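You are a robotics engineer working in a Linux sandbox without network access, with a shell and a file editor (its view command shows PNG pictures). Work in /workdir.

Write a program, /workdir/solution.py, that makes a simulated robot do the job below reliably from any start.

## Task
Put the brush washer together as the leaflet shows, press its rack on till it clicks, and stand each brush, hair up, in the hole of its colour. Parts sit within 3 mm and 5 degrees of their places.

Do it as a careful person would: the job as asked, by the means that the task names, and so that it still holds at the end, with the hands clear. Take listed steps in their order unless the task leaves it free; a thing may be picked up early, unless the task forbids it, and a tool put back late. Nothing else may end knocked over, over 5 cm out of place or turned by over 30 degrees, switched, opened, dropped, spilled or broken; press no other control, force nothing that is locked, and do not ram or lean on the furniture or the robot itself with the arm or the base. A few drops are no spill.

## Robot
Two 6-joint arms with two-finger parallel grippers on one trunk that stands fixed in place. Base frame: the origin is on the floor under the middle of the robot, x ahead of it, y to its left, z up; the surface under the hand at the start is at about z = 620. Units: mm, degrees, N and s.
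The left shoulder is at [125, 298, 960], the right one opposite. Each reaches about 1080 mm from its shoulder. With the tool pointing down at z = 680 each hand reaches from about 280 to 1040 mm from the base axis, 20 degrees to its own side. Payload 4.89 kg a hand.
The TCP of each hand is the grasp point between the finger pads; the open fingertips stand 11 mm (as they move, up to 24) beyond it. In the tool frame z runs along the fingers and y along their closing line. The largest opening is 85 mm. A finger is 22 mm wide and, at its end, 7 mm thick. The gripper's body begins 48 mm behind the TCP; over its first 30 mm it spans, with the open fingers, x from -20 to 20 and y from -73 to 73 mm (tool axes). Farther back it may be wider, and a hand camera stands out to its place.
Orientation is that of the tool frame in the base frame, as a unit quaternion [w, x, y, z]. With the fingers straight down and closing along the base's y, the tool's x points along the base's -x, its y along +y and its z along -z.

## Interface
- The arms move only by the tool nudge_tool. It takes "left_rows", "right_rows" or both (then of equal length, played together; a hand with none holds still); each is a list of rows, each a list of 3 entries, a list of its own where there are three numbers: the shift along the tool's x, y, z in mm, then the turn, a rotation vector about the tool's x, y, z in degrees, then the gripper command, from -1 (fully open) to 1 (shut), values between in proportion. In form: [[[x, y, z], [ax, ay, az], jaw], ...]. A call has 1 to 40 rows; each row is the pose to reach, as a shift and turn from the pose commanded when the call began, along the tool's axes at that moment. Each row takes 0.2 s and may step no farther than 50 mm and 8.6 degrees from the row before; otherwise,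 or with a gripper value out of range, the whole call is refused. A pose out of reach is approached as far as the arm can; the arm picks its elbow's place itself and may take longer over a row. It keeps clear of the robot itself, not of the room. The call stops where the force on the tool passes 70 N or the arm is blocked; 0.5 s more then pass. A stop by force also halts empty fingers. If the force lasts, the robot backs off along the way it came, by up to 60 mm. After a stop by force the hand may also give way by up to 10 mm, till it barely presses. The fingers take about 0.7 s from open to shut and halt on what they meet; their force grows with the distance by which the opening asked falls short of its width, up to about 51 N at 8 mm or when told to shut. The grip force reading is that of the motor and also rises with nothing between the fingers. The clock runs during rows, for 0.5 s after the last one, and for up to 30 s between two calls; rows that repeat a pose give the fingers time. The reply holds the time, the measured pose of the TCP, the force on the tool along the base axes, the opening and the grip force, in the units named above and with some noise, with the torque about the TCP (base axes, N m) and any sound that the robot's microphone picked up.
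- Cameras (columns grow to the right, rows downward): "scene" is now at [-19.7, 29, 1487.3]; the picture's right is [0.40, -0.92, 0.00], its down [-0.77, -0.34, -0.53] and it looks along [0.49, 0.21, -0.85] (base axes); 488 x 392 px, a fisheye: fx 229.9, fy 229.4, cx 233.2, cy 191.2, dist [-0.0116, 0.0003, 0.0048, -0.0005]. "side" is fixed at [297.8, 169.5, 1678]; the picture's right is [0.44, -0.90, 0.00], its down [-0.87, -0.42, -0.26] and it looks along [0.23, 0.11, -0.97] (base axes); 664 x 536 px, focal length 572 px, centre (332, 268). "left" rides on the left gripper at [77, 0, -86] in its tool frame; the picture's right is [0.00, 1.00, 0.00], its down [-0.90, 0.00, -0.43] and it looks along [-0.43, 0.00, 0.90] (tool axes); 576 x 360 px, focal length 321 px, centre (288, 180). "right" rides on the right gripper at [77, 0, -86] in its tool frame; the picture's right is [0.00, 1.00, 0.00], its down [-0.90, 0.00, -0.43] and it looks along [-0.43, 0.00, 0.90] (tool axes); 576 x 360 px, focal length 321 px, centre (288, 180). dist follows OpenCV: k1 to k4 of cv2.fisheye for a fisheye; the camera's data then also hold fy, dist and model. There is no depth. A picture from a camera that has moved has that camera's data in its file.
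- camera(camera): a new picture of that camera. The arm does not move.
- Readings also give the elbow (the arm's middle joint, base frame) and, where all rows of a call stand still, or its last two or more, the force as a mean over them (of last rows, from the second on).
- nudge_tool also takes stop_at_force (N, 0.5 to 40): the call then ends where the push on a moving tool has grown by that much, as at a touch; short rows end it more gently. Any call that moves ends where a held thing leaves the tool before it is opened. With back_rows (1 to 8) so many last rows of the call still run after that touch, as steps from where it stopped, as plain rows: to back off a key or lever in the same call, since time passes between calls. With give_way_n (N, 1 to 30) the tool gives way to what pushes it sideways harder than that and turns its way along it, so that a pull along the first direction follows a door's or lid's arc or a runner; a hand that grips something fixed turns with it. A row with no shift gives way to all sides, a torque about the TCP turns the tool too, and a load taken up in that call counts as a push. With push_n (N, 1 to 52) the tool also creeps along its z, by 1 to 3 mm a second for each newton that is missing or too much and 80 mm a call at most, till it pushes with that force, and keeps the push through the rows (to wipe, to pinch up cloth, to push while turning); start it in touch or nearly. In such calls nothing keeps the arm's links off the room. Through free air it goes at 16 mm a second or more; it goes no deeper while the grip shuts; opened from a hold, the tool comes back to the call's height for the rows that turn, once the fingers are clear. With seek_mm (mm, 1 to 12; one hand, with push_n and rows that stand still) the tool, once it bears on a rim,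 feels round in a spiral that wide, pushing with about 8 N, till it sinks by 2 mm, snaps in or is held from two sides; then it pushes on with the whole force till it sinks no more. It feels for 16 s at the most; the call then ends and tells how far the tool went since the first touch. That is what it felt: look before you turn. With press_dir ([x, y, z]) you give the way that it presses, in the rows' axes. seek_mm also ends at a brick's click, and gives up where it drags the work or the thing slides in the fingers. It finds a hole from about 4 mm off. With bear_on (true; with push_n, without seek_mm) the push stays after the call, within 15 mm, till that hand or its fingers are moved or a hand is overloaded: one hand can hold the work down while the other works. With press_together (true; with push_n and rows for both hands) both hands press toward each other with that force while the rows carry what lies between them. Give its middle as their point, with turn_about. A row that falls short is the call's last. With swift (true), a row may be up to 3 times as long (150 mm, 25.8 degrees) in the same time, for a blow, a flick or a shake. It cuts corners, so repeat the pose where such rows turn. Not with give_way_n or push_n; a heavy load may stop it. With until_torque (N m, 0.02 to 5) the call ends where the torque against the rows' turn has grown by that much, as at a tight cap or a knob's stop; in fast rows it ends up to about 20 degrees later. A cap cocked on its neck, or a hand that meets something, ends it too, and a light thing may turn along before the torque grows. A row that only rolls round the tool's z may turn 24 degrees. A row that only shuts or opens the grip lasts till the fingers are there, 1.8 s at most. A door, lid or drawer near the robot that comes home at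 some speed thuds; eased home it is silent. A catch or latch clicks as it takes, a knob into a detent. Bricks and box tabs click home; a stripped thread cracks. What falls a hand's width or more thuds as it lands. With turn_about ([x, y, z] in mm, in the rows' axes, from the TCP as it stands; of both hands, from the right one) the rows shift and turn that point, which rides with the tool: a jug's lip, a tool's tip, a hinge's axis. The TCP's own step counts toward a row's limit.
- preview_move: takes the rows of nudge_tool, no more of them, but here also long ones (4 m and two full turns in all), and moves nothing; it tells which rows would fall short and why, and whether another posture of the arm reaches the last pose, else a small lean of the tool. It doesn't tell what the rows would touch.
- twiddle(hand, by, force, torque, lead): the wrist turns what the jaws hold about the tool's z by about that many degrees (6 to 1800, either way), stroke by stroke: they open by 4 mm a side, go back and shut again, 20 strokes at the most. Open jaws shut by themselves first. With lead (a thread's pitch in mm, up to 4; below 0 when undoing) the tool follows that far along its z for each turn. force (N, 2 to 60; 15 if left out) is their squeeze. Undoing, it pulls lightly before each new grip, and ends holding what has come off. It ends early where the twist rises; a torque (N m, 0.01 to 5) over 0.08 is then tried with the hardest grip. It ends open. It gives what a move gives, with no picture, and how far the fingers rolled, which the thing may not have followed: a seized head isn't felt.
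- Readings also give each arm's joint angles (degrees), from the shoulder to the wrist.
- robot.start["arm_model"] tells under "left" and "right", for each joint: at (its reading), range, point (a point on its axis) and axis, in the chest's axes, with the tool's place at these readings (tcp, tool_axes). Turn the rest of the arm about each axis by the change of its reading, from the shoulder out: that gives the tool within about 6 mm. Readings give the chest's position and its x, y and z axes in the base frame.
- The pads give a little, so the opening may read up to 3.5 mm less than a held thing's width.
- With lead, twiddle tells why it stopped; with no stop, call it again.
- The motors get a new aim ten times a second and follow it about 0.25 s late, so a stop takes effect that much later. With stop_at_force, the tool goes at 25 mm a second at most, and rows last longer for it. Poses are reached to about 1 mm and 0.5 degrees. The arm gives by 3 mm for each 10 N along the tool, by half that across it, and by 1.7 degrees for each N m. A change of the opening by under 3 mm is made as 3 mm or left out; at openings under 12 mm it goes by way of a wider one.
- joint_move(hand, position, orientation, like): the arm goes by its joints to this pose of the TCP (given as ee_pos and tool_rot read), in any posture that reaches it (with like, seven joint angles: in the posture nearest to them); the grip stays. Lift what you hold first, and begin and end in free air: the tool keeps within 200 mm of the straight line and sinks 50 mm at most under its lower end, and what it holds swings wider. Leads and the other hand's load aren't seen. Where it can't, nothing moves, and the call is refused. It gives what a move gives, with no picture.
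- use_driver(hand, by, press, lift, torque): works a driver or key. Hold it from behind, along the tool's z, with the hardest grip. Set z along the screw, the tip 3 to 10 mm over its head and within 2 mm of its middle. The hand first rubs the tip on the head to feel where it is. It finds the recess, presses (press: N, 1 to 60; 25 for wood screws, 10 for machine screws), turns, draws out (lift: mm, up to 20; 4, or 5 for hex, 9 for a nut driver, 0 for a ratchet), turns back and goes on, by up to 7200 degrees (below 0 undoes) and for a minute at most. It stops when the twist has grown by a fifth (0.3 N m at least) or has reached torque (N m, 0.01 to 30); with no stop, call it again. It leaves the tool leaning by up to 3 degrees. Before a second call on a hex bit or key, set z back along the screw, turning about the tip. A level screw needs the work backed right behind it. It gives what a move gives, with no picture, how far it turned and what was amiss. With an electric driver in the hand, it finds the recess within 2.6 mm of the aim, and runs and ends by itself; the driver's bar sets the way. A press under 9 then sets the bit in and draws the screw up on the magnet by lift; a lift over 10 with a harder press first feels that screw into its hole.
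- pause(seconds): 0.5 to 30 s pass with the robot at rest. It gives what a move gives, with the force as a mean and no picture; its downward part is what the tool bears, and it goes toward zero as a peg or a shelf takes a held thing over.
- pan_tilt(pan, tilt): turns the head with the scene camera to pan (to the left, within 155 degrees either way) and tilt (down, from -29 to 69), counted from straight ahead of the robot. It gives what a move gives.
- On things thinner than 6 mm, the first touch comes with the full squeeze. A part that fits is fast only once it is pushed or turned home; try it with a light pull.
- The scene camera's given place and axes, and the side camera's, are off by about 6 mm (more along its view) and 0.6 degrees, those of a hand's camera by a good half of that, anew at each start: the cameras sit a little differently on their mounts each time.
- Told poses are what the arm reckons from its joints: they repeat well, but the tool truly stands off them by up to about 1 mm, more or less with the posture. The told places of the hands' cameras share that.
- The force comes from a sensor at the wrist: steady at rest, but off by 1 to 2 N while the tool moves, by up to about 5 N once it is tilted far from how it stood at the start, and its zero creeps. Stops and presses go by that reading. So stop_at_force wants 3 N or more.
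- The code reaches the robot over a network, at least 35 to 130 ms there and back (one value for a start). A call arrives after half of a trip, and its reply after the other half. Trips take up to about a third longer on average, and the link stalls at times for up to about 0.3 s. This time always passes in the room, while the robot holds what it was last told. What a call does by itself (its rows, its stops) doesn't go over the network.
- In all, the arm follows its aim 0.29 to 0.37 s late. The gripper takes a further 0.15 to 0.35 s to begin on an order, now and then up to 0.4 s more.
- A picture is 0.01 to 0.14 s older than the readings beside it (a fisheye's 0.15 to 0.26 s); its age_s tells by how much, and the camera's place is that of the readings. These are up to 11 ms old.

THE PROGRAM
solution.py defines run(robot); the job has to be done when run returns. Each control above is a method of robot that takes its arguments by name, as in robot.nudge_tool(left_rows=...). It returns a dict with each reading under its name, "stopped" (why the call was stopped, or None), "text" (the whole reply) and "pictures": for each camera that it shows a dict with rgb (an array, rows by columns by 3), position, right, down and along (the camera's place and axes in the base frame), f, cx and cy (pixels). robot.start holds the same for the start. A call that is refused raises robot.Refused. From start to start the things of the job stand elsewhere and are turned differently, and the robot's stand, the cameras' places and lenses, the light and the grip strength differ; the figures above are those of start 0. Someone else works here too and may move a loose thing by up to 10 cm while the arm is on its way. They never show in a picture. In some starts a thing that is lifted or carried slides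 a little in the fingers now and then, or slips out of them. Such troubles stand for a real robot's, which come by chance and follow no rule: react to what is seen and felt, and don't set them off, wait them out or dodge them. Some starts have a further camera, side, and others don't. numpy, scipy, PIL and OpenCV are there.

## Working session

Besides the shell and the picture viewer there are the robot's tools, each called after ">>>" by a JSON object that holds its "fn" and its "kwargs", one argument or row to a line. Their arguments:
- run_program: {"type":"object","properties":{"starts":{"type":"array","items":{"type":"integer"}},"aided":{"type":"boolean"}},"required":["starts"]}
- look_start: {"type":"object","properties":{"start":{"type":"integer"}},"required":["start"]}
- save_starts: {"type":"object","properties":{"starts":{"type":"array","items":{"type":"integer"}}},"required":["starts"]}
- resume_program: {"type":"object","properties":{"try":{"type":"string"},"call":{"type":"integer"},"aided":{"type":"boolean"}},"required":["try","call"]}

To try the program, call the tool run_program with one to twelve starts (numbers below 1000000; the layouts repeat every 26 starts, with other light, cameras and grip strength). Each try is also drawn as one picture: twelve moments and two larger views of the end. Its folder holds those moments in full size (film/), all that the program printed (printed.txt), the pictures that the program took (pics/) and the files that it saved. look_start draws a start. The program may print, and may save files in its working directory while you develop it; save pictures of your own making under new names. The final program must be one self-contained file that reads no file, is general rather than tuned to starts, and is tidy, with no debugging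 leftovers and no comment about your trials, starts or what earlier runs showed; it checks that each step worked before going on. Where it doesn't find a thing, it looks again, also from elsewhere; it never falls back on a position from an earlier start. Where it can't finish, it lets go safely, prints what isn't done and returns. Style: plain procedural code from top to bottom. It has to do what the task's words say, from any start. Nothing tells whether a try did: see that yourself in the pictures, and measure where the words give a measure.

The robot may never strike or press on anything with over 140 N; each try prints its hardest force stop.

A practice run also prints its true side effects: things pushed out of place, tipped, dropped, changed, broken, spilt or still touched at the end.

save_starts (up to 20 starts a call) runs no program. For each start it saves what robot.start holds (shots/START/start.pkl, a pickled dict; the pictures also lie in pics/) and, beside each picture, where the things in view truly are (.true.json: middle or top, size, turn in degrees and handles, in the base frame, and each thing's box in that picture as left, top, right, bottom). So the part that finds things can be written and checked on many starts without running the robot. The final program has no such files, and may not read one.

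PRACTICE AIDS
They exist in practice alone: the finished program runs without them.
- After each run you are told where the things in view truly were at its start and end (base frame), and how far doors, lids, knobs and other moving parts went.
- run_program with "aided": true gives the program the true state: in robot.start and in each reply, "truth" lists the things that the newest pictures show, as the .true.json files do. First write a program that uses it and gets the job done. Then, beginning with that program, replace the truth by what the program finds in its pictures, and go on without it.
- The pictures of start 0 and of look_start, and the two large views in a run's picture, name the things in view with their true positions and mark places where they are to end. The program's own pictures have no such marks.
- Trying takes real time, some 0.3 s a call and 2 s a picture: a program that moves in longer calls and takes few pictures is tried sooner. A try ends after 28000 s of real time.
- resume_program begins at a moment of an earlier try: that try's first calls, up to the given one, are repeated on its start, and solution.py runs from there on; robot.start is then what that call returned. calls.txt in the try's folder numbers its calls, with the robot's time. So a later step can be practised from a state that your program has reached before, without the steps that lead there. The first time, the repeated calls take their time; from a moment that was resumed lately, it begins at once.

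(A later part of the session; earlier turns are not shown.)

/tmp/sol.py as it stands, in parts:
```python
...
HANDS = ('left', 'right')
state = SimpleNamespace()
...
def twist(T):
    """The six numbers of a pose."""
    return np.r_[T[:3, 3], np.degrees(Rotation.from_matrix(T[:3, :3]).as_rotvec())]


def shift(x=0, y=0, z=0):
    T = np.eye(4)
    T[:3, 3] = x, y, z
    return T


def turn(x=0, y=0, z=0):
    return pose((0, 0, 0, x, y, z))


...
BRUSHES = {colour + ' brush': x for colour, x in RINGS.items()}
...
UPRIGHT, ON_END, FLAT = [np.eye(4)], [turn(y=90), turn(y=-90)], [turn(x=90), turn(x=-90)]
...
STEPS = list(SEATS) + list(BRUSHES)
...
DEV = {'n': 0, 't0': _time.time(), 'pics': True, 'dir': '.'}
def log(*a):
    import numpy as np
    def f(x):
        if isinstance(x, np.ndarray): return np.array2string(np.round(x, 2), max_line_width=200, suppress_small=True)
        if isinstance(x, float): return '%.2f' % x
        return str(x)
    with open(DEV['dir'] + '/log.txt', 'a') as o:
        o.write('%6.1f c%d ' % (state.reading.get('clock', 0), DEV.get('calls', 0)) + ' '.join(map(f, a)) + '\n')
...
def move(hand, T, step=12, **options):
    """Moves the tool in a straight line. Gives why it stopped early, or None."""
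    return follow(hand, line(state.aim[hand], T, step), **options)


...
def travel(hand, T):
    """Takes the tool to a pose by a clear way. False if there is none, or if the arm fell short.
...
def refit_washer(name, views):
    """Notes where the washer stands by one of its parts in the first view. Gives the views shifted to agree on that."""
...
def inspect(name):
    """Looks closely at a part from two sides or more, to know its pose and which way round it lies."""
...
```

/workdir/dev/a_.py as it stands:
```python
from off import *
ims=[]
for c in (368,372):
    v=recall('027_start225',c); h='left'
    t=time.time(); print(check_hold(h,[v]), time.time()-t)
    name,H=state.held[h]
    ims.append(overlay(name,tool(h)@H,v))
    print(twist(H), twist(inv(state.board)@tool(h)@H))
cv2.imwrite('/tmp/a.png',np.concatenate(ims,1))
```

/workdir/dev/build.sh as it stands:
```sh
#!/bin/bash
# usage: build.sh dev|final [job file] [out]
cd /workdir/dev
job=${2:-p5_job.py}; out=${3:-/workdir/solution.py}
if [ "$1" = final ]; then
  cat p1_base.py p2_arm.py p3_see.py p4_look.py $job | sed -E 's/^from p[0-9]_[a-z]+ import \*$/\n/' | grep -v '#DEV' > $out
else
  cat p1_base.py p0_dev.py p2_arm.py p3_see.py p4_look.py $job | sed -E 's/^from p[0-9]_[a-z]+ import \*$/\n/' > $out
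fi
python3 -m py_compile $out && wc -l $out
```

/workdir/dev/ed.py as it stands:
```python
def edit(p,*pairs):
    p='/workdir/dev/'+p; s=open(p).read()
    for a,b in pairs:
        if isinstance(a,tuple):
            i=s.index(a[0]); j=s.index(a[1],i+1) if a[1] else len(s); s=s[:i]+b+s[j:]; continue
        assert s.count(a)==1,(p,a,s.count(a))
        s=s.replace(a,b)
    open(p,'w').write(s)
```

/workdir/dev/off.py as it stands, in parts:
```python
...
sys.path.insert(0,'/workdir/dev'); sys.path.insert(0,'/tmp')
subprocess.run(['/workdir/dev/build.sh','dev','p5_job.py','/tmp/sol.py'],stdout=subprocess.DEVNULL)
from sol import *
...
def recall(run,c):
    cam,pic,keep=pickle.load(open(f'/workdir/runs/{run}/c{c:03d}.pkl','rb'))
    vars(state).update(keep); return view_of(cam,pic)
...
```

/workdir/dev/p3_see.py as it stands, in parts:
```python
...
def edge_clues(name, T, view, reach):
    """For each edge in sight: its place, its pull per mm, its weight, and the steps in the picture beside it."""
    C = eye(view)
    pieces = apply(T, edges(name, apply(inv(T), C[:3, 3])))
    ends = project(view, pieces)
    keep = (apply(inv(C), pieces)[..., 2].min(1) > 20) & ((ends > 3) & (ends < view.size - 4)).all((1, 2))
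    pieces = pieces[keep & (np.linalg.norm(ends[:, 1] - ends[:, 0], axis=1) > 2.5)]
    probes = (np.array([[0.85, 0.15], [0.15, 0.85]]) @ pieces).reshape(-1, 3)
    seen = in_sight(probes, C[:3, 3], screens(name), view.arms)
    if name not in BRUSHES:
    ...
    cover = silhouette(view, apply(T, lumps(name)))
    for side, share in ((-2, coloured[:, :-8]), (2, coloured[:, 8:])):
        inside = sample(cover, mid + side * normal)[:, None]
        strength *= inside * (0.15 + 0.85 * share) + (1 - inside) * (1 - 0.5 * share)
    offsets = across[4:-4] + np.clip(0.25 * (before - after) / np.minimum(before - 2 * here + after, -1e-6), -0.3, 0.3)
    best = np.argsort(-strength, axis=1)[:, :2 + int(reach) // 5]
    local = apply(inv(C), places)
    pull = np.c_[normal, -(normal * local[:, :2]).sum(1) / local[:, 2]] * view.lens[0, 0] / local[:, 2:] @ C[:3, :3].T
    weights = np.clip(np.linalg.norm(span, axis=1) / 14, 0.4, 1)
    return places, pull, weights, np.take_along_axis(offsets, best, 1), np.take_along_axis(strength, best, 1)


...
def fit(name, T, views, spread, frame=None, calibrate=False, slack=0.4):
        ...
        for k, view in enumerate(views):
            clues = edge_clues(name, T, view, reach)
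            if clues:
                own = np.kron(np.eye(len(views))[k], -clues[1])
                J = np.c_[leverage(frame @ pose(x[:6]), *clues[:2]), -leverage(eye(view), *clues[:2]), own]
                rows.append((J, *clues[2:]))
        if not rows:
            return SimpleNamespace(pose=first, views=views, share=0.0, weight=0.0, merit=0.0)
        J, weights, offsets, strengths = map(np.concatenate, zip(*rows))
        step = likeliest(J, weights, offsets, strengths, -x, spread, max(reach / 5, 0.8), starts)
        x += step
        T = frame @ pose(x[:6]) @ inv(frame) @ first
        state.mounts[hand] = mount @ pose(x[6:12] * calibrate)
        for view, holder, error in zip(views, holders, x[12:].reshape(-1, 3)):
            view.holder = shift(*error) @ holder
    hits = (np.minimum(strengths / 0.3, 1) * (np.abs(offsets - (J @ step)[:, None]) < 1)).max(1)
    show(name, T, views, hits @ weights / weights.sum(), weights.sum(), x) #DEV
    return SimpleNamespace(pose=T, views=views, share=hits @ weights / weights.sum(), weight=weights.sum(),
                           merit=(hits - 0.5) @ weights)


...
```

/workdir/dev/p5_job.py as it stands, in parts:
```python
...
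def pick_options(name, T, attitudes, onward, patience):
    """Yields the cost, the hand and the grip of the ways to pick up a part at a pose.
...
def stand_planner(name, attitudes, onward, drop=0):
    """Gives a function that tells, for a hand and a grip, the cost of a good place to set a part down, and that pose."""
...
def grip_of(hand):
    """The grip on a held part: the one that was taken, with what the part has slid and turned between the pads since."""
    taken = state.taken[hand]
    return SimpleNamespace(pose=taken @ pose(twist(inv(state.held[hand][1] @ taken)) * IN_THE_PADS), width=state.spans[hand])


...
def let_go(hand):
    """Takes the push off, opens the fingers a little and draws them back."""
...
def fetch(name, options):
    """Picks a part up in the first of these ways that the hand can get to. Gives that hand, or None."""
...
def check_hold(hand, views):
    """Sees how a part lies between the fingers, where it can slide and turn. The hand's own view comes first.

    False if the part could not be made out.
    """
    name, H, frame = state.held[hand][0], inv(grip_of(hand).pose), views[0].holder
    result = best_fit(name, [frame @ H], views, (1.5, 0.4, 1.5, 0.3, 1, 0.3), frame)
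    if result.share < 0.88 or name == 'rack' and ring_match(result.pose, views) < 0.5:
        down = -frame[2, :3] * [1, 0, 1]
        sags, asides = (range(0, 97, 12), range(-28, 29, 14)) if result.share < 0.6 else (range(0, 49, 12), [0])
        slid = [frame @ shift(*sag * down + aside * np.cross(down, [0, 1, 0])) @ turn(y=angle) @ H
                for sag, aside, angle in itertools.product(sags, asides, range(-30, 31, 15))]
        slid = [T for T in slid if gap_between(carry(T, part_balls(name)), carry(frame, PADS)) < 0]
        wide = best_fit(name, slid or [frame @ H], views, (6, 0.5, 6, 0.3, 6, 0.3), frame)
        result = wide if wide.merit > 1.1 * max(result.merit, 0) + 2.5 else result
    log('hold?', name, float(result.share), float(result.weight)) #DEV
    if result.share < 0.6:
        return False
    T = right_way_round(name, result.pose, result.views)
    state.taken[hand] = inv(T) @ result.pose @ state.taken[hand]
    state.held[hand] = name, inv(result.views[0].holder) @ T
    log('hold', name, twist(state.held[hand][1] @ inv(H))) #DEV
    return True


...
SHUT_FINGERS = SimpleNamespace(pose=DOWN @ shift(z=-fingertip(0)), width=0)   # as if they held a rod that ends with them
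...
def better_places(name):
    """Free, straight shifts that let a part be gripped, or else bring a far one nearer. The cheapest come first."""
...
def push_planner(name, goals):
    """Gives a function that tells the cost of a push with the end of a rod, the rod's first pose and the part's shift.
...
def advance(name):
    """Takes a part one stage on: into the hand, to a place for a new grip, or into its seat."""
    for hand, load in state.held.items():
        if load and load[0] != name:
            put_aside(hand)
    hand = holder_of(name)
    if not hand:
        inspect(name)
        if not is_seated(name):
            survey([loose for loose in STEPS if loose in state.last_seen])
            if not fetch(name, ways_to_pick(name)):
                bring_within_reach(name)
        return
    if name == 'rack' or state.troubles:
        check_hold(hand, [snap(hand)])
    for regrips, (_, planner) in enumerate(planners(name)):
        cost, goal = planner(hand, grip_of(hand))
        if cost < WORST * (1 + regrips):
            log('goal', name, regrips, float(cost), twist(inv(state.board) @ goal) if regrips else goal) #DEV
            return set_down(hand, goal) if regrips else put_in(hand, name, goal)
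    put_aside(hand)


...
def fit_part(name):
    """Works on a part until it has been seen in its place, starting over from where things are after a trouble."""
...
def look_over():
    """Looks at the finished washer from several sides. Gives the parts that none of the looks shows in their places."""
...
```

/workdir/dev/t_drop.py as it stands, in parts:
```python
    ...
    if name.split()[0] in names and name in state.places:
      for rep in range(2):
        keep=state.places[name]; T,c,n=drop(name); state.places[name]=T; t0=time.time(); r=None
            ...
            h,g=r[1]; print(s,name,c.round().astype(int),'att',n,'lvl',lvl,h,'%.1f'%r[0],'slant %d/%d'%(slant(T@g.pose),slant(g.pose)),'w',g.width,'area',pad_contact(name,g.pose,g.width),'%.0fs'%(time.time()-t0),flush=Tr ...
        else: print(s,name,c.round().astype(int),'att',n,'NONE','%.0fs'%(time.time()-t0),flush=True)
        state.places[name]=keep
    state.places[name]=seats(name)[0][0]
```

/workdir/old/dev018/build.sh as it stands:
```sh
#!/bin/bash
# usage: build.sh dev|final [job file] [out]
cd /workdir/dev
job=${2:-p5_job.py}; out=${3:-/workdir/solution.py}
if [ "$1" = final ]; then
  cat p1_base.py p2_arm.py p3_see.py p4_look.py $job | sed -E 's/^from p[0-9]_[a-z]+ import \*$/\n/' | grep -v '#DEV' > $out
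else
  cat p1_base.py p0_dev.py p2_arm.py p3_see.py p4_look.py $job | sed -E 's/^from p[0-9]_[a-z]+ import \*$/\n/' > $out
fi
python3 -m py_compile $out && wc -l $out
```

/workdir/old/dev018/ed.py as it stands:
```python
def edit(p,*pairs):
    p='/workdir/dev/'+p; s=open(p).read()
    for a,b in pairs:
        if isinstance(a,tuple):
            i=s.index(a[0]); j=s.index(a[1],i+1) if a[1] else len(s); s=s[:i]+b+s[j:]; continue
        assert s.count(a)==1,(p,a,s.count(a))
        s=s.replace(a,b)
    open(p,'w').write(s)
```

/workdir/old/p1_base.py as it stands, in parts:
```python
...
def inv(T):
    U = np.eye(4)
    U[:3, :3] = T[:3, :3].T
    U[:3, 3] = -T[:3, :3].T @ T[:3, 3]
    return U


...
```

View /tmp/a.png

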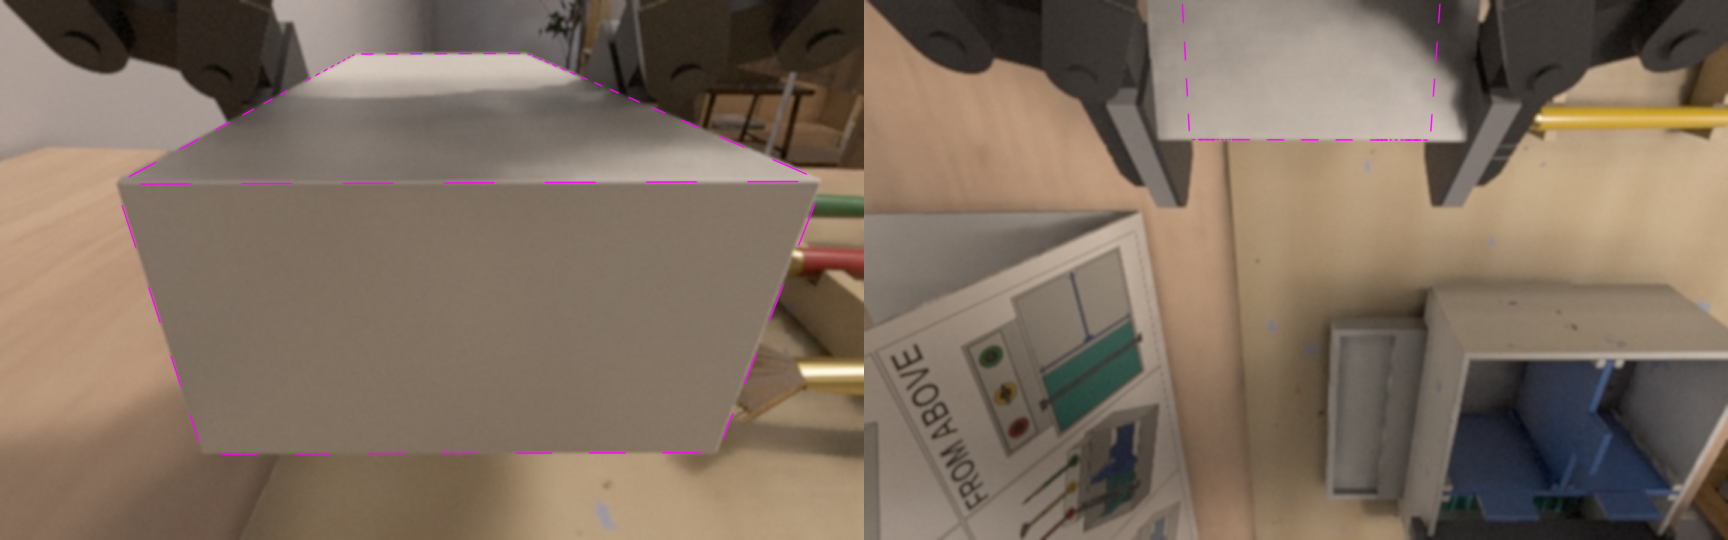

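```bash
cd /workdir/dev; cp p3_see.py /tmp/p3_before.py; cat > e1.py <<'E'
from ed import edit
edit('p3_see.py',
("""    weights = np.clip(np.linalg.norm(span, axis=1) / 14, 0.4, 1)
    return places, pull, weights, np.take_along_axis(offsets, best, 1), np.take_along_axis(strength, best, 1)
""","""    lengths = np.linalg.norm(span, axis=1) / 14
    return places, pull, lengths, np.take_along_axis(offsets, best, 1), np.take_along_axis(strength, best, 1)
"""),
("""its pull per mm, its weight, and the steps""","""its pull per mm, its length, and the steps"""),
("""        J, weights, offsets, strengths = map(np.concatenate, zip(*rows))
""","""        J, lengths, offsets, strengths = map(np.concatenate, zip(*rows))
        weights = np.clip(lengths, 0.4, 1)
"""),
("""merit=(hits - 0.5) @ weights)""","""merit=(hits - 0.5) @ np.minimum(lengths, 2))"""))
E
python3 e1.py; timeout 100 python3 a_.py; tail -2 /tmp/off/log.txt
cat > b_.py <<'E'
# replay recorded snapshots with a held part; print what check_hold says
from off import *
import re
DEV['pics']=False
n=0
for run in sys.argv[1:]:
    L=open(f'/workdir/runs/{run}/log.txt').read().split('\n')
    for i,l in enumerate(L):
        m=re.match(r' *[\d.]+ c(\d+) hold\? (.*) ([\d.]+) ([\d.]+)$',l)
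        if not m: continue
        c=int(m[1]); 
        nf=0; j=i-1
        while '  fit' in L[j]: nf+=1; j-=1
        if nf<5: continue
        two='washer' in L[j]
        cs=[c-1,c] if two and os.path.exists(f'/workdir/runs/{run}/c{c-1:03d}.pkl') else [c]
        views=[recall(run,k) for k in cs]; h=views[0].camera
        if not state.held.get(h): continue
        if not hasattr(state,'taken'): continue
        state.misses=[]
        if two:
            try: views=refit_washer('rack' if 'brush' in m[2] else 'basin',views)
            except Trouble: continue
        H=inv(grip_of(h).pose); ok=check_hold(h,views)
        print(run,c,m[2],len(views),'was',m[3],L[i+1].split('[')[-1] if ' hold ' in L[i+1] else '-','now',ok,twist(state.held[h][1]@inv(H))[[0,2,4]].round(1),flush=True)
E
timeout 500 python3 b_.py 026_start196 026_start199 026_start203 026_start204 026_start205 026_start206 027_start216 027_start222 027_start225 027_start227
```

```text
True 0.9741270542144775
[  -0.06   31.05    7.49   34.77 -106.23  106.2 ] [ 159.02 -220.21   67.15   72.16  -64.29  -64.71]
True 8.472877740859985
[-70.18  30.74  58.5   45.2  -97.76  98.01] [ 155.33 -227.22   60.35 -120.07  -13.11  120.61]
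1227.8 c0 hold? rack 0.89 21.91
1227.8 c0 hold rack [-71.59  -0.27  51.15  -0.1   12.97   0.12]
026_start196 334 comb 2 was 0.80  0.08  0.22  0.13 -0.   -0.53 -0.05] now True [ 0.1  0.1 -0.5]
026_start196 339 comb 2 was 0.80 -0.16  0.14  0.15 -0.05 -0.12 -0.05] now True [-0.2  0.1 -0.1]
026_start196 368 rack 1 was 0.96  0.07  0.13 -0.02  0.    0.19 -0.31] now True [ 0.1 -0.   0.2]
026_start196 371 rack 1 was 1.00  0.04  0.18 -0.03  0.   -0.09 -0.28] now True [ 0.  -0.  -0.1]
026_start196 397 rack 1 was 1.00  0.3   0.14  0.15 -0.13  0.01  0.22] now True [0.3 0.2 0. ]
026_start196 425 rack 1 was 1.00 -0.08  0.21  0.07  0.14 -0.12 -0.08] now True [-0.1  0.1 -0.1]
026_start196 429 rack 1 was 1.00  0.12  0.16  0.07  0.03 -0.29 -0.08] now True [ 0.1  0.1 -0.3]
026_start196 500 rack 1 was 0.96  0.37  0.08 -0.02 -0.08 -0.42  0.08] now True [ 0.4 -0.  -0.4]
026_start196 504 rack 1 was 1.00 -0.01  0.17  0.55  0.02 -0.04  0.04] now True [-0.   0.6 -0. ]
026_start199 242 green brush 1 was 0.91 -6.9   0.51 29.34 -0.13  7.5  -0.12] now True [-13.5  11.8 -15. ]
026_start199 323 green brush 1 was 0.83   0.25  -0.13  -0.6    0.03 -30.23   0.02] now False [ 0. -0.  0.]
026_start199 405 rack 1 was 0.96 10.98  0.32 14.38  0.06 -0.04  0.1 ] now True [11.  14.4 -0. ]
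026_start199 408 rack 1 was 0.97 -0.03  0.39 -0.04  0.03  0.24  0.04] now True [-0.  -0.   0.2]
026_start199 431 rack 1 was 0.87 -0.09  0.51 -0.26  0.16 -0.36 -0.13] now True [-0.1 -0.3 -0.4]
026_start203 69 long divider 2 was 0.97  0.3  -0.05 19.93 -0.06  4.96  0.23] now True [ 0.1 19.6  4.9]
026_start203 149 scrub plate 2 was 0.84 -2.02  0.08  2.87 -0.43  0.28 -0.1 ] now True [-2.   2.9  0.3]
026_start203 154 scrub plate 2 was 0.81 -0.64  0.1   0.25 -0.27  0.35 -0.1 ] now True [-0.6  0.3  0.4]
026_start203 190 comb 2 was 0.81  0.34  0.18 -0.42  0.08 -0.33 -0.01] now True [ 0.3 -0.4 -0.3]
026_start203 195 comb 2 was 0.75 -0.06  0.33  0.14 -0.03 -0.   -0.11] now True [-0.1  0.1 -0. ]
026_start203 223 rack 1 was 1.00 -0.42  0.05  0.52 -0.11  0.16  0.03] now True [-0.4  0.5  0.2]
026_start203 227 rack 1 was 0.96 -0.06 -0.04 -0.05  0.02  0.14  0.01] now True [-0.1 -0.1  0.1]
026_start204 183 comb 2 was 0.87 -0.06  0.16  0.55 -0.28  0.1   0.23] now True [-0.1  0.5  0.1]
026_start204 188 comb 2 was 0.85  0.19  0.16 -0.25 -0.05 -0.17  0.15] now True [ 0.2 -0.2 -0.2]
026_start204 218 rack 1 was 1.00 -0.21  0.03  0.35 -0.08  0.18  0.14] now True [-0.2  0.4  0.2]
026_start204 222 rack 1 was 1.00 0.   0.04 0.09 0.01 0.05 0.05] now True [0.  0.1 0.1]
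026_start204 252 rack 1 was 0.82   0.98   0.02 -11.31  -0.06  -9.18   0.07] now True [ 0.1 -0.3 -0.4]
026_start204 256 rack 1 was 0.82 -0.05  0.28 -0.39  0.17 -0.23 -0.02] now True [-0.  -0.4 -0.2]
026_start205 102 short divider 2 was 0.99 10.39  0.39 27.55 -0.07 -5.25 -0.03] now True [10.5 27.6 -5.2]
026_start205 185 comb 2 was 0.97 -0.13  0.17 14.67  0.12 -0.21  0.19] now True [-0.1 14.7 -0.2]
026_start205 218 rack 1 was 0.96 -0.41  0.07  0.08 -0.29  0.19  0.16] now True [-0.4  0.1  0.2]
026_start205 240 rack 1 was 0.99 -0.32  0.17 -0.18 -0.08  0.26 -0.09] now True [-0.3 -0.2  0.3]
026_start205 244 rack 1 was 0.97 -0.04  0.13  0.03 -0.12 -0.01 -0.08] now True [-0.  0. -0.]
026_start206 100 short divider 2 was 1.00  0.09  0.18 15.35  0.32 -0.14 -0.08] now True [ 0.1 15.3 -0.1]
026_start206 142 scrub plate 2 was 0.86  0.06 -0.12  0.03 -0.04 -0.17  0.01] now True [ 0.1  0.  -0.2]
026_start206 147 scrub plate 2 was 0.87  0.17  0.02 -0.27  0.1  -0.11 -0.05] now True [ 0.2 -0.3 -0.1]
026_start206 205 comb 2 was 0.87 -0.52  0.16  0.96  0.15 -0.09 -0.19] now True [-0.5  1.  -0.1]
026_start206 210 comb 2 was 0.86  0.14  0.1  -0.33  0.17 -0.02 -0.04] now True [ 0.1 -0.3 -0. ]
026_start206 237 rack 1 was 0.94 -0.15  0.16 -0.21 -0.03 -0.13 -0.03] now True [-0.1 -0.2 -0.1]
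026_start206 241 rack 1 was 0.96 -0.11  0.03  3.33 -0.05  0.4  -0.24] now True [-0.1  3.3  0.4]
027_start216 75 long divider 2 was 0.82 -0.02  0.05 -0.8   0.05  0.04 -0.07] now True [-0.  -0.8  0. ]
027_start216 250 scrub plate 2 was 0.87  0.49  0.14 -1.1   0.3   0.06  0.51] now True [ 0.5 -1.1  0.1]
027_start216 255 scrub plate 2 was 0.86  0.62 -0.12  0.63  0.13 -0.74  0.36] now True [ 0.6  0.6 -0.7]
027_start216 289 comb 2 was 0.79 -0.11 -0.23 -0.79 -0.24 -0.12  0.26] now True [-0.1 -0.8 -0.1]
027_start216 294 comb 2 was 0.80  0.03 -0.18  0.07  0.04  0.11  0.25] now True [0.  0.1 0.1]
027_start216 322 rack 1 was 0.96 -0.35  0.02  0.36 -0.03  0.3   0.09] now True [-0.3  0.4  0.3]
027_start216 326 rack 1 was 0.96  0.12  0.07  0.07 -0.06 -0.16  0.04] now True [ 0.1  0.1 -0.2]
027_start222 284 comb 2 was 0.80 -0.26  0.09 -0.79  0.13  0.39 -0.24] now True [-0.3 -0.8  0.4]
027_start222 289 comb 2 was 0.85 -0.21  0.06  0.29 -0.1   0.11 -0.14] now True [-0.2  0.3  0.1]
027_start222 318 rack 1 was 0.95 -0.04  0.04  0.23  0.01  0.14 -0.17] now True [-0.   0.2  0.1]
027_start222 321 rack 1 was 0.96  0.01  0.06  4.31 -0.   -0.08 -0.18] now True [ 0.   4.3 -0.1]
027_start222 347 rack 1 was 1.00  0.35  0.09  0.32 -0.01 -0.21 -0.03] now True [ 0.3  0.3 -0.2]
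027_start222 370 rack 1 was 1.00  0.21  0.08  0.28 -0.01 -0.2  -0.05] now True [ 0.2  0.3 -0.2]
027_start222 374 rack 1 was 0.96  0.12 -0.03 -0.5  -0.12 -0.11 -0.08] now True [ 0.1 -0.5 -0.1]
027_start225 275 green brush 1 was 0.67 -0.   -0.02 -0.02  0.    0.12 -0.12] now True [-0.  -0.   0.1]
027_start225 335 comb 2 was 0.87  0.13 -0.14 -0.7  -0.43 -0.02 -0.1 ] now True [ 0.1 -0.7 -0. ]
027_start225 368 rack 1 was 0.96  0.    0.04 -0.65 -0.08  0.07 -0.28] now True [ 0.  -0.7  0.1]
027_start225 372 rack 1 was 0.26 - now True [-71.6  51.2  13. ]
027_start225 395 rack 1 was 1.00 -0.01  0.09  0.5   0.02  0.02  0.08] now True [-0.   0.5  0. ]
027_start225 399 rack 1 was 0.95  0.08 -0.1   0.09 -0.21 -0.23  0.23] now True [ 0.1  0.1 -0.2]
027_start225 527 yellow brush 2 was 0.82  0.07 -0.17 -0.8  -0.13 -0.88  0.1 ] now True [ 0.1 -0.8 -0.9]
027_start225 532 yellow brush 2 was 0.96  0.91  0.11  1.45  0.01  0.17 -0.01] now True [0.9 1.5 0.2]
027_start225 571 green brush 2 was 0.87  0.1   0.04 -0.24 -0.02 -0.06  0.02] now True [ 0.1 -0.2 -0.1]
027_start225 576 green brush 2 was 0.83  0.26  0.02 -0.21 -0.01 -0.63  0.01] now True [ 0.3 -0.2 -0.6]
027_start227 292 rack 1 was 1.00  0.13 -0.07  0.37 -0.07 -0.16 -0.01] now True [ 0.1  0.4 -0.2]
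027_start227 296 rack 1 was 0.99  0.16 -0.07 -0.11  0.04 -0.28 -0.22] now True [ 0.2 -0.1 -0.3]
027_start227 382 red brush 2 was 0.82  0.52 -0.03  0.4  -0.1  -0.08 -0.1 ] now True [ 0.5  0.4 -0.1]
027_start227 387 red brush 2 was 0.81  0.15  0.15 -0.28 -0.16 -0.24 -0.15] now True [ 0.1 -0.3 -0.2]
```

```bash
cd /workdir/dev; cp /tmp/p3_before.py p3_see.py; cat > e1.py <<'E'
from ed import edit
edit('p5_job.py',
("""        down = -frame[2, :3] * [1, 0, 1]
        sags, asides = (range(0, 97, 12), range(-28, 29, 14)) if result.share < 0.6 else (range(0, 49, 12), [0])
        slid = [frame @ shift(*sag * down + aside * np.cross(down, [0, 1, 0])) @ turn(y=angle) @ H
                for sag, aside, angle in itertools.product(sags, asides, range(-30, 31, 15))]
""","""        down, farthest = -frame[2, :3] * [1, 0, 1], 96 if result.share < 0.6 else 48
        slid = [frame @ shift(*sag * down) @ turn(y=angle) @ H
                for sag in range(0, farthest + 1, 12) for angle in range(-30, 31, 15)]
"""),
("""    if name == 'rack' or state.troubles:
""","""    if name == 'rack' or state.troubles and name not in BRUSHES:
"""))
E
python3 e1.py; cat t_plan.py; cat t_push.py; grep -h "TROUBLE.*slipped" ../runs/0{18,19,20,21,22,23,25,26,27}*/log.txt | sed 's/.*TROUBLE//' | sort | uniq -c
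```

```text
import sys; sys.path.insert(0,'/workdir/dev')
from off import *
def true_places(s):
    t=truth(s); P={'basin':true_board(s)}; B=P['basin']
    P['long divider']=B@shift(82,240,3)@turn(z=-90); P['short divider']=B@shift(-5,240,3)@turn(z=90)
    for n,y in (('yellow',-209),('red',-271),('green',-331)): P[n+' brush']=B@shift(-130,y,20)@turn(y=90)
    for n in ('scrub plate','comb','rack'):
        k=t.get(TRUE.get(n,n))
        if not k: continue
        if n=='rack': R=turn(z=k['yaw'])@turn(x=90)
        elif k['tilt']>45: R=turn(z=k['yaw']+90)@turn(x=100)
        else: R=turn(z=k['yaw']+90)
        P[n]=shift(*k['centre'])@R@shift(*-middle(n))
        if n=='rack': P[n]=shift(z=max(0,k['foot_top_z'][1]-(k['centre'][2]+17)))@P[n]
    return P
def put(h,q):
    state.reading[h+'_joint angles']=np.insert(q,2,0); T=chain(h,q)[1]
    x,y,z,w=Rotation.from_matrix(T[:3,:3]).as_quat(); state.reading[h+'_tool_rot']=[w,x,y,z]; state.reading[h+'_ee_pos']=T[:3,3]; state.aim[h]=T
def setup(s):
    d=boot(s); state.board=true_board(s); state.reading=dict(d)
    state.places={'basin':state.board}
    for h in HANDS[::-1]: choose_home(h); put(h,state.homes[h])
    state.leaflet=scan_for_leaflet([view_of(h,d['pictures'][h]) for h in ('left','right','scene')])[0]
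    state.places=true_places(s); state.searching=False
    for h in HANDS: put(h,state.homes[h])
def pidx(h): return next((k for k,q in enumerate(PARKING) if np.abs(q-state.homes[h]).max()<1e-6),'-')
if __name__=='__main__':
  for s in map(int,sys.argv[1:]):
    t0=time.time(); setup(s); o=['homes %s%s lim%d %.0fs'%(pidx('left'),pidx('right'),state.ranges['left'][1,1],time.time()-t0)]
    for name in STEPS:
        t0=time.time()
        if name in state.places:
            T=state.places[name]; r=None
            for lvl,(stage,pat) in enumerate(zip(planners(name),(40,8,2))):
                r=next(pick_options(name,T,*stage,pat),None)
                if r: break
            if r:
                h,g=r[1]; c,S=stage[1](h,g); S=S if lvl else seats(name)[S][0]
                o.append('%s %s%s %.1f(%d/%d w%d)'%(name[:3],h[0],'+'*lvl,r[0],slant(T@g.pose),slant(S@g.pose),g.width))
            else: o.append(name+' NONE')
            if time.time()-t0>4: o[-1]+=' %.0fs'%(time.time()-t0)
        state.places[name]=seats(name)[0][0]
    print(s,' | '.join(o),flush=True)
from why import *
def rep(hand,plan,grip):
    B=inv(state.board); R=plan[1]; P=R@grip.pose
    return (hand,'cost %.1f'%plan[0],'rod',(B@R)[:3,3].round(),'z',(B@R)[:3,2].round(2),'step',(B[:3,:3]@plan[2]).round(),'slant',round(slant(P)),solve(hand,P).round())
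for s in map(int,sys.argv[1:]):
    setup(s); name='comb' if s in (17,19) else 'scrub plate'
    for n in STEPS[:STEPS.index(name)]: state.places[n]=seats(n)[0][0]; state.done.append(n)
    t0=time.time(); g=better_places(name); B=inv(state.board)
    print(s,'goals',[(round(c,1),*(B[:3,:3]@st)[:2].round().tolist()) for c,st in g[:14]],len(g),'%.0fs'%(time.time()-t0),flush=True)
    sol.better_places,keep=(lambda n:g),sol.better_places
    bp=push_planner(name); sol.better_places=keep
    for h in HANDS:
        t0=time.time(); p=bp(h,SHUT_FINGERS); print('  bare',*(rep(h,p,SHUT_FINGERS) if p[0]<np.inf else (h,'none')),'%.0fs'%(time.time()-t0),flush=True)
    rake='green brush'; t0=time.time()
    r=next(pick_options(rake,state.places[rake],ON_END[:1],lambda hand,grip: bp(hand,grip,rake) if grip.pose[2,3]>141 else [np.inf],6),None)
    if r: h,gr=r[1]; print('  rake %.1f'%r[0],twist(gr.pose),gr.cost,*rep(h,bp(h,gr,rake),gr),'%.0fs'%(time.time()-t0),flush=True)
    else: print('  rake none %.0fs'%(time.time()-t0))
      4  the comb slipped out of the fingers
      1  the long divider slipped out of the fingers
      8  the rack slipped out of the fingers
      4  the scrub plate slipped out of the fingers
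      2  the short divider slipped out of the fingersgrep: ../runs/019*/log.txt: No such file or directory
grep: ../runs/020*/log.txt: No such file or directory
```

```bash
cd /workdir/runs; for d in 0{16,17,18,19,20,21,22,23,25,26,27}_*; do [ -f $d/log.txt ] || continue; awk -v d=$d '/TROUBLE.*slipped/{p=1; next} p&&/ inspect .* 2 /{print d, $0; p=0}' $d/log.txt; done | sed -E 's/ +/ /g' | cut -c1-130
```

```text
017_start0 370.4 c142 inspect scrub plate 2 0.97 [ 24.33 369.13 0.39 0.19 -0.2 -75.59]
017_start1 441.7 c162 inspect scrub plate 2 0.97 [ 25.97 375.27 -0.51 -0.1 0.12 -0. ]
017_start16 703.4 c244 inspect rack 2 0.92 [ 60.74 -442.44 17.76 22.51 115.17 115.17]
017_start7 489.9 c184 inspect comb 2 0.84 [ -8.35 159.05 11.21 -101.98 -27.72 21.21]
018_start16 488.2 c173 inspect scrub plate 2 0.88 [ 36.17 427.7 4.38 5.4 0.51 7.08]
021_start119 283.2 c111 inspect short divider 2 0.96 [ -5.74 289.85 3.57 -6.42 1.84 -90.76]
021_start129 172.3 c63 inspect long divider 2 0.94 [ 86.86 242.33 3.33 4.95 -5.1 -90.05]
022_start139 448.2 c164 inspect scrub plate 2 0.86 [-38.17 404.27 -0.57 0.23 0.2 174.36]
022_start139 739.0 c271 inspect rack 2 0.98 [ 193.19 -372.6 15.08 40.07 -91.32 -96.64]
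023_start149 844.2 c270 inspect comb 2 0.39 [ 207.82 -337.3 -3.84 60.3 -40.5 -64.86]
025_start148 545.1 c185 inspect scrub plate 2 0.93 [ 147.72 318.37 5.61 -14.44 0.66 -149.72]
025_start164 1016.4 c312 inspect comb 2 0.87 [-187.85 120.87 -8.67 -0.1 0.82 -93.55]
025_start175 810.6 c278 inspect rack 2 1.00 [ 21.47 -359.52 62.59 -16.7 179.17 0.26]
026_start196 1217.5 c410 inspect rack 2 1.00 [ 330.88 -273.78 9. -40.32 102. -101.76]
026_start196 1411.0 c467 inspect rack 2 0.97 [ 175. -307.23 17.12 -64.59 86.58 -80.41]
026_start196 1492.0 c490 inspect rack 2 0.97 [ 174.85 -306.45 17.3 -65.18 85.94 -79.47]
026_start199 411.8 c130 inspect short divider 2 0.86 [ -4.95 227.24 9.67 7.69 9.21 -92.93]
026_start205 654.8 c230 inspect rack 2 1.00 [ 213.86 -237.16 14.03 86.83 -18.77 -25.91]
026_start206 454.5 c187 inspect comb 2 0.92 [ 55.98 127.65 0.37 0.26 -0.04 -6.79]
027_start222 1131.2 c360 inspect rack 2 0.99 [ 100.18 -294.68 17.79 69.2 68.97 69.09]
027_start225 534.1 c185 inspect scrub plate 2 0.86 [ 72.59 280.24 15.76 0.23 0.09 25.41]
027_start225 1055.7 c313 inspect comb 2 0.91 [-63.86 172.17 0.62 0.67 -0.1 11.9 ]
027_start225 1268.7 c384 inspect rack 2 0.96 [ 149.57 -297.49 18.24 -70.52 -68.09 67.32]
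```

```bash
cd /workdir/dev; grep -h "TROUBLE" ../runs/0{18,21,22,23,25,26,27}*/log.txt | sed 's/.*TROUBLE//' | cut -c1-70 | sort | uniq -c | sort -rn
python3 - <<'E'
s=open('t_drop.py').read()
s=s.replace("""        else: print(s,name,c.round().astype(int),'att',n,'NONE','%.0fs'%(time.time()-t0),flush=True)
""","""        else:
            t1=time.time(); goals=better_places(name); bp=push_planner(name,goals); t2=time.time()
            ps=[bp(h,SHUT_FINGERS) for h in HANDS]
            print(s,name,c.round().astype(int),'att',n,'yaw',twist(inv(state.board)@T)[3:].round(),'NONE','%.0fs'%(t1-t0),'goals',[round(float(g[0]),1) for g in goals[:4]],'%.0fs'%(t2-t1),'push',[round(float(p[0]),1) for p in ps],'%.0fs'%(time.time()-t2),flush=True)
""").replace("for rep in range(2):","for rep in range(3):")
open('t_drop.py','w').write(s)
E
(timeout 560 python3 t_drop.py 1 long,short 1 3 8 12 20 > /tmp/d1.txt 2>&1 &) ; sleep 5; timeout 550 python3 t_drop.py 2 long,short 0 7 16 21 24 > /tmp/d2.txt 2>&1; sleep 5; cat /tmp/d1.txt /tmp/d2.txt
```

```text
     10  there was no way to pick up the scrub plate
     10  the red brush was not gripped
      9  the green brush could not be made out
      8  there was no free place for the green brush
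      8  the rack slipped out of the fingers
      8  the comb could not be made out
      4  the scrub plate slipped out of the fingers
      4  the comb slipped out of the fingers
      3  row 1 steps farther than a row can; nothing moved
      2  the short divider slipped out of the fingers
      2  the scrub plate was no longer where it had been
      2  the red brush did not go in
      2  the rack could not be brought to a free place
      2  the green brush did not go in
      2  the comb was not gripped
      1  the short divider did not go in
      1  the scrub plate could not be brought over its place
      1  the rack did not go in
      1  the rack could not be brought over its place
      1  the long divider slipped out of the fingers
      1  the long divider found no way in
      1  the left hand could not get down beside the scrub plate
      1  the left arm was stopped on its way: stopped in row 5 (left hand): th
      1  the green brush was no longer where it had been
      1  the comb was no longer where it had been
      1  the comb could not be brought to a free place
1 long divider [136 314] att 0 yaw [ 71. -66. -66.] NONE 3s goals [15.7, 15.7, 15.8, 16.1] 19s push [inf, 18.1] 0s
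1 long divider [135 352] att 0 yaw [ 15. 120. 120.] NONE 1s goals [] 50s push [inf, inf] 0s
1 long divider [137 253] att 0 yaw [ 63. -78. -78.] NONE 2s goals [24.9, 35.0] 19s push [inf, inf] 0s
1 short divider [-69 222] att 0 lvl 1 right 35.9 slant 0/90 w 65 area 67.5 5s
1 short divider [-73 241] att 0 lvl 0 right 20.7 slant 54/35 w 30 area 9.0 0s
1 short divider [120 244] att 0 lvl 1 right 47.4 slant 35/126 w 30 area 13.5 4s
3 long divider [119 301] att 0 lvl 0 right 17.2 slant 45/44 w 30 area 40.5 1s
3 long divider [151 205] att 1 lvl 0 right 21.4 slant 44/45 w 30 area 13.5 1s
3 long divider [123 197] att 0 lvl 0 right 19.9 slant 36/53 w 30 area 13.5 1s
3 short divider [-80 238] att 0 lvl 1 right 35.2 slant 0/90 w 65 area 67.5 5s
3 short divider [-55 321] att 0 lvl 1 right 34.5 slant 0/90 w 65 area 67.5 7s
3 short divider [-34 325] att 0 lvl 0 right 22.2 slant 36/53 w 30 area 15.75 0s
8 long divider [131 339] att 0 yaw [51. 92. 92.] NONE 1s goals [] 37s push [inf, inf] 0s
8 long divider [154 313] att 1 yaw [-87.  29. -29.] NONE 1s goals [] 52s push [inf, inf] 0s
8 long divider [152 248] att 1 yaw [ -21.  116. -116.] NONE 1s goals [] 31s push [inf, inf] 0s
8 short divider [-69 230] att 0 yaw [ 24. 114. 114.] NONE 3s goals [] 5s push [inf, inf] 0s
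0 long divider [143 280] att 0 yaw [78. 53. 53.] NONE 5s goals [] 126s push [inf, inf] 0s
0 long divider [156 238] att 1 lvl 0 left 21.3 slant 44/45 w 30 area 13.5 0s
0 long divider [140 230] att 0 lvl 0 left 18.7 slant 36/53 w 30 area 15.75 0s
0 short divider [-66 242] att 0 lvl 0 left 21.1 slant 45/44 w 30 area 13.5 2s
0 short divider [-58 225] att 0 lvl 1 left 35.7 slant 0/90 w 65 area 67.5 4s
0 short divider [-38 173] att 0 yaw [63. 79. 79.] NONE 3s goals [] 1s push [inf, inf] 0s
7 long divider [160 215] att 1 lvl 1 left 33.9 slant 0/90 w 65 area 121.5 5s
7 long divider [152 266] att 1 lvl 1 left 33.7 slant 0/90 w 65 area 121.5 6s
7 long divider [136 240] att 0 lvl 1 left 27.6 slant 8/90 w 65 area 110.25 5s
7 short divider [-54 408] att 0 lvl 1 left 34.8 slant 0/90 w 65 area 67.5 4s
7 short divider [-53 324] att 0 lvl 1 left 34.7 slant 0/90 w 65 area 67.5 3s
7 short divider [-55 323] att 0 lvl 1 left 34.8 slant 0/90 w 65 area 67.5 6s
16 long divider [135 201] att 0 lvl 1 left 22.6 slant 0/90 w 65 area 128.25 11s
16 long divider [143 192] att 0 lvl 0 left 15.1 slant 54/35 w 30 area 27.0 0s
16 long divider [145 260] att 0 lvl 0 left 12.8 slant 54/35 w 30 area 40.5 0s
16 short divider [-55 248] att 0 yaw [73. 63. 63.] NONE 3s goals [] 1s push [inf, inf] 0s
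16 short divider [  2 155] att 0 lvl 1 left 46.5 slant 44/135 w 30 area 13.5 9s
16 short divider [-79 243] att 0 lvl 1 left 46.7 slant 53/90 w 65 area 11.25 4s
21 long divider [118 318] att 0 yaw [ 85. -35. -35.] NONE 2s goals [18.9, 18.9, 18.9, 18.9] 28s push [inf, 21.4] 1s
21 long divider [141 201] att 0 lvl 0 right 16.0 slant 45/44 w 30 area 27.0 0s
21 long divider [148 201] att 0 lvl 0 right 15.2 slant 45/44 w 30 area 27.0 0s
21 short divider [-63 242] att 0 yaw [61. 80. 80.] NONE 3s goals [] 1s push [inf, inf] 0s
21 short divider [-55 254] att 0 yaw [ 29. 111. 111.] NONE 3s goals [] 1s push [inf, inf] 0s
21 short divider [142 232] att 0 lvl 0 right 22.5 slant 36/53 w 30 area 13.5 0s
24 long divider [139 285] att 0 lvl 0 right 15.1 slant 45/44 w 30 area 27.0 1s
24 long divider [153 323] att 0 lvl 0 right 20.9 slant 45/44 w 30 area 13.5 0s
24 long divider [143 325] att 1 lvl 0 right 22.4 slant 44/45 w 30 area 13.5 0s
24 short divider [-69 245] att 0 lvl 0 right 21.2 slant 45/44 w 30 area 13.5 0s
24 short divider [-61 229] att 0 yaw [58. 85. 85.] NONE 3s goals [] 1s push [inf, inf] 0s
24 short divider [-75 244] att 0 yaw [   1. -127. -127.] NONE 3s goals [] 3s push [inf, inf] 0s
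```

```bash
cd /workdir/dev; grep -l "row 1 steps" ../runs/*/log.txt; python3 - <<'E'
s=open('p5_job.py').read()
s=s.replace("""        for name in STEPS:
            log('=====', name) #DEV
            fit_part(name)
        left = look_over()
""","""        for name in STEPS[:2]:
            log('=====', name) #DEV
            try:
                inspect(name)
                stage = FLAT, stand_planner(name, FLAT, lambda T: 0, 12)
                hand = fetch(name, itertools.islice(pick_options(name, state.places[name], *stage, 4), 4))
                T = stage[1](hand, grip_of(hand))[1]
                travel(hand, shift(z=20) @ T @ inv(state.held[hand][1]))
                move(hand, T @ inv(state.held[hand][1]), 3, stop_at_force=4)
                let_go(hand)
                state.places[name] = shift(z=-12) @ state.places[name]
            except Trouble as t:
                log('SETUP', t)
            log('FLAT NOW')
            fit_part(name)
        left = []
""")
open('x_flat.py','w').write(s)
E
./build.sh dev x_flat.py
```

```text
../runs/022_start136/log.txt
2002 /workdir/solution.py
```

>>> {"fn": "run_program", "kwargs": {
  "starts": [3,0]
}}

```text
start 3: the program ran to its end; ended at 500 s after 177 calls; force stops 0; side effects: none; picture: runs/028_start3/film.png
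truly, at the start (base frame, mm): long divider middle [668.0, 140.0, 672.0], turned -180.0 degrees; short divider middle [583.0, 140.0, 672.0], turned -90.0 degrees; scrub plate middle [655.0, 305.0, 670.0], turned 125.0 degrees; wiper comb middle [424.0, 101.0, 644.0], turned -9.0 degrees; flat wash brush middle [556.0, -371.0, 649.0], turned -90.0 degrees; stippling brush middle [555.0, -309.0, 649.0], turned -90.0 degrees; pointed brush middle [556.0, -431.0, 649.0], turned -90.0 degrees; brush rack middle [502.0, -491.0, 646.0], turned 172.0 degrees; brush basin middle [588.0, -100.0, 664.0], turned -90.0 degrees; washer parts board middle [588.0, -100.0, 635.0], turned -90.0 degrees
truly, at the end (base frame, mm): long divider middle [557.0, -103.0, 674.0], turned -90.0 degrees; short divider middle [557.0, -152.0, 674.0], turned 90.0 degrees; scrub plate middle [655.0, 305.0, 670.0], turned 125.0 degrees; wiper comb middle [424.0, 101.0, 644.0], turned -9.0 degrees; flat wash brush middle [556.0, -371.0, 649.0], turned -90.0 degrees; stippling brush middle [555.0, -309.0, 649.0], turned -90.0 degrees; pointed brush middle [556.0, -431.0, 649.0], turned -90.0 degrees; brush rack middle [502.0, -491.0, 646.0], turned 172.0 degrees
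truly, parts that move: top plan chest drawer slides from 0 (shut) to 613 (open) mm: 0 at the start, 0 to 0 on the way, 0 at the end; second plan chest drawer slides from 0 (shut) to 613 (open) mm: 0 at the start, 0 to 0 on the way, 0 at the end; third plan chest drawer slides from 0 (shut) to 613 (open) mm: 0 at the start, 0 to 0 on the way, 0 at the end
The washer is assembled and the brushes stand in it.

start 0: the program crashed; ended at 141 s after 43 calls; force stops 0; side effects: none; picture: runs/028_start0/film.png
truly, at the start (base frame, mm): long divider middle [718.0, 440.0, 672.0], turned 180.0 degrees; short divider middle [633.0, 440.0, 672.0], turned -90.0 degrees; scrub plate middle [646.0, 608.0, 670.0], turned -171.0 degrees; wiper comb middle [497.0, 377.0, 644.0], turned 179.0 degrees; flat wash brush middle [605.0, -71.0, 649.0], turned -90.0 degrees; stippling brush middle [605.0, -9.0, 649.0], turned -90.0 degrees; pointed brush middle [605.0, -131.0, 649.0], turned -90.0 degrees; brush rack middle [808.0, -92.0, 646.0], turned 12.0 degrees; brush basin middle [638.0, 200.0, 664.0], turned -90.0 degrees; washer parts board middle [638.0, 200.0, 635.0], turned -90.0 degrees
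truly, at the end (base frame, mm): long divider middle [718.0, 440.0, 672.0], turned 180.0 degrees; short divider middle [633.0, 440.0, 672.0], turned -90.0 degrees; scrub plate middle [646.0, 608.0, 670.0], turned -171.0 degrees; wiper comb middle [497.0, 377.0, 644.0], turned 179.0 degrees; flat wash brush middle [605.0, -71.0, 649.0], turned -90.0 degrees; stippling brush middle [605.0, -9.0, 649.0], turned -90.0 degrees; pointed brush middle [605.0, -131.0, 649.0], turned -90.0 degrees; brush rack middle [808.0, -92.0, 646.0], turned 12.0 degrees; brush washer leaflet middle [925.0, 284.0, 753.0], turned -93.0 degrees; brush basin middle [638.0, 200.0, 664.0], turned -90.0 degrees; washer parts board middle [638.0, 200.0, 635.0], turned -90.0 degrees; top plan chest drawer middle [720.0, 200.0, 532.0], slid to 0.0 (shut 0.0, open 613.0); second plan chest drawer middle [720.0, 200.0, 431.0], slid to 0.0 (shut 0.0, open 613.0)
truly, parts that move: top plan chest drawer slides from 0 (shut) to 613 (open) mm: 0 at the start, 0 to 0 on the way, 0 at the end; second plan chest drawer slides from 0 (shut) to 613 (open) mm: 0 at the start, 0 to 0 on the way, 0 at the end
Traceback (most recent call last):
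  File "solution.py", line 1988, in run
    T = stage[1](hand, grip_of(hand))[1]
                       ~~~~~~~^^^^^^
  File "solution.py", line 1519, in grip_of
    taken = state.taken[hand]
            ~~~~~~~~~~~^^^^^^
KeyError: None
```

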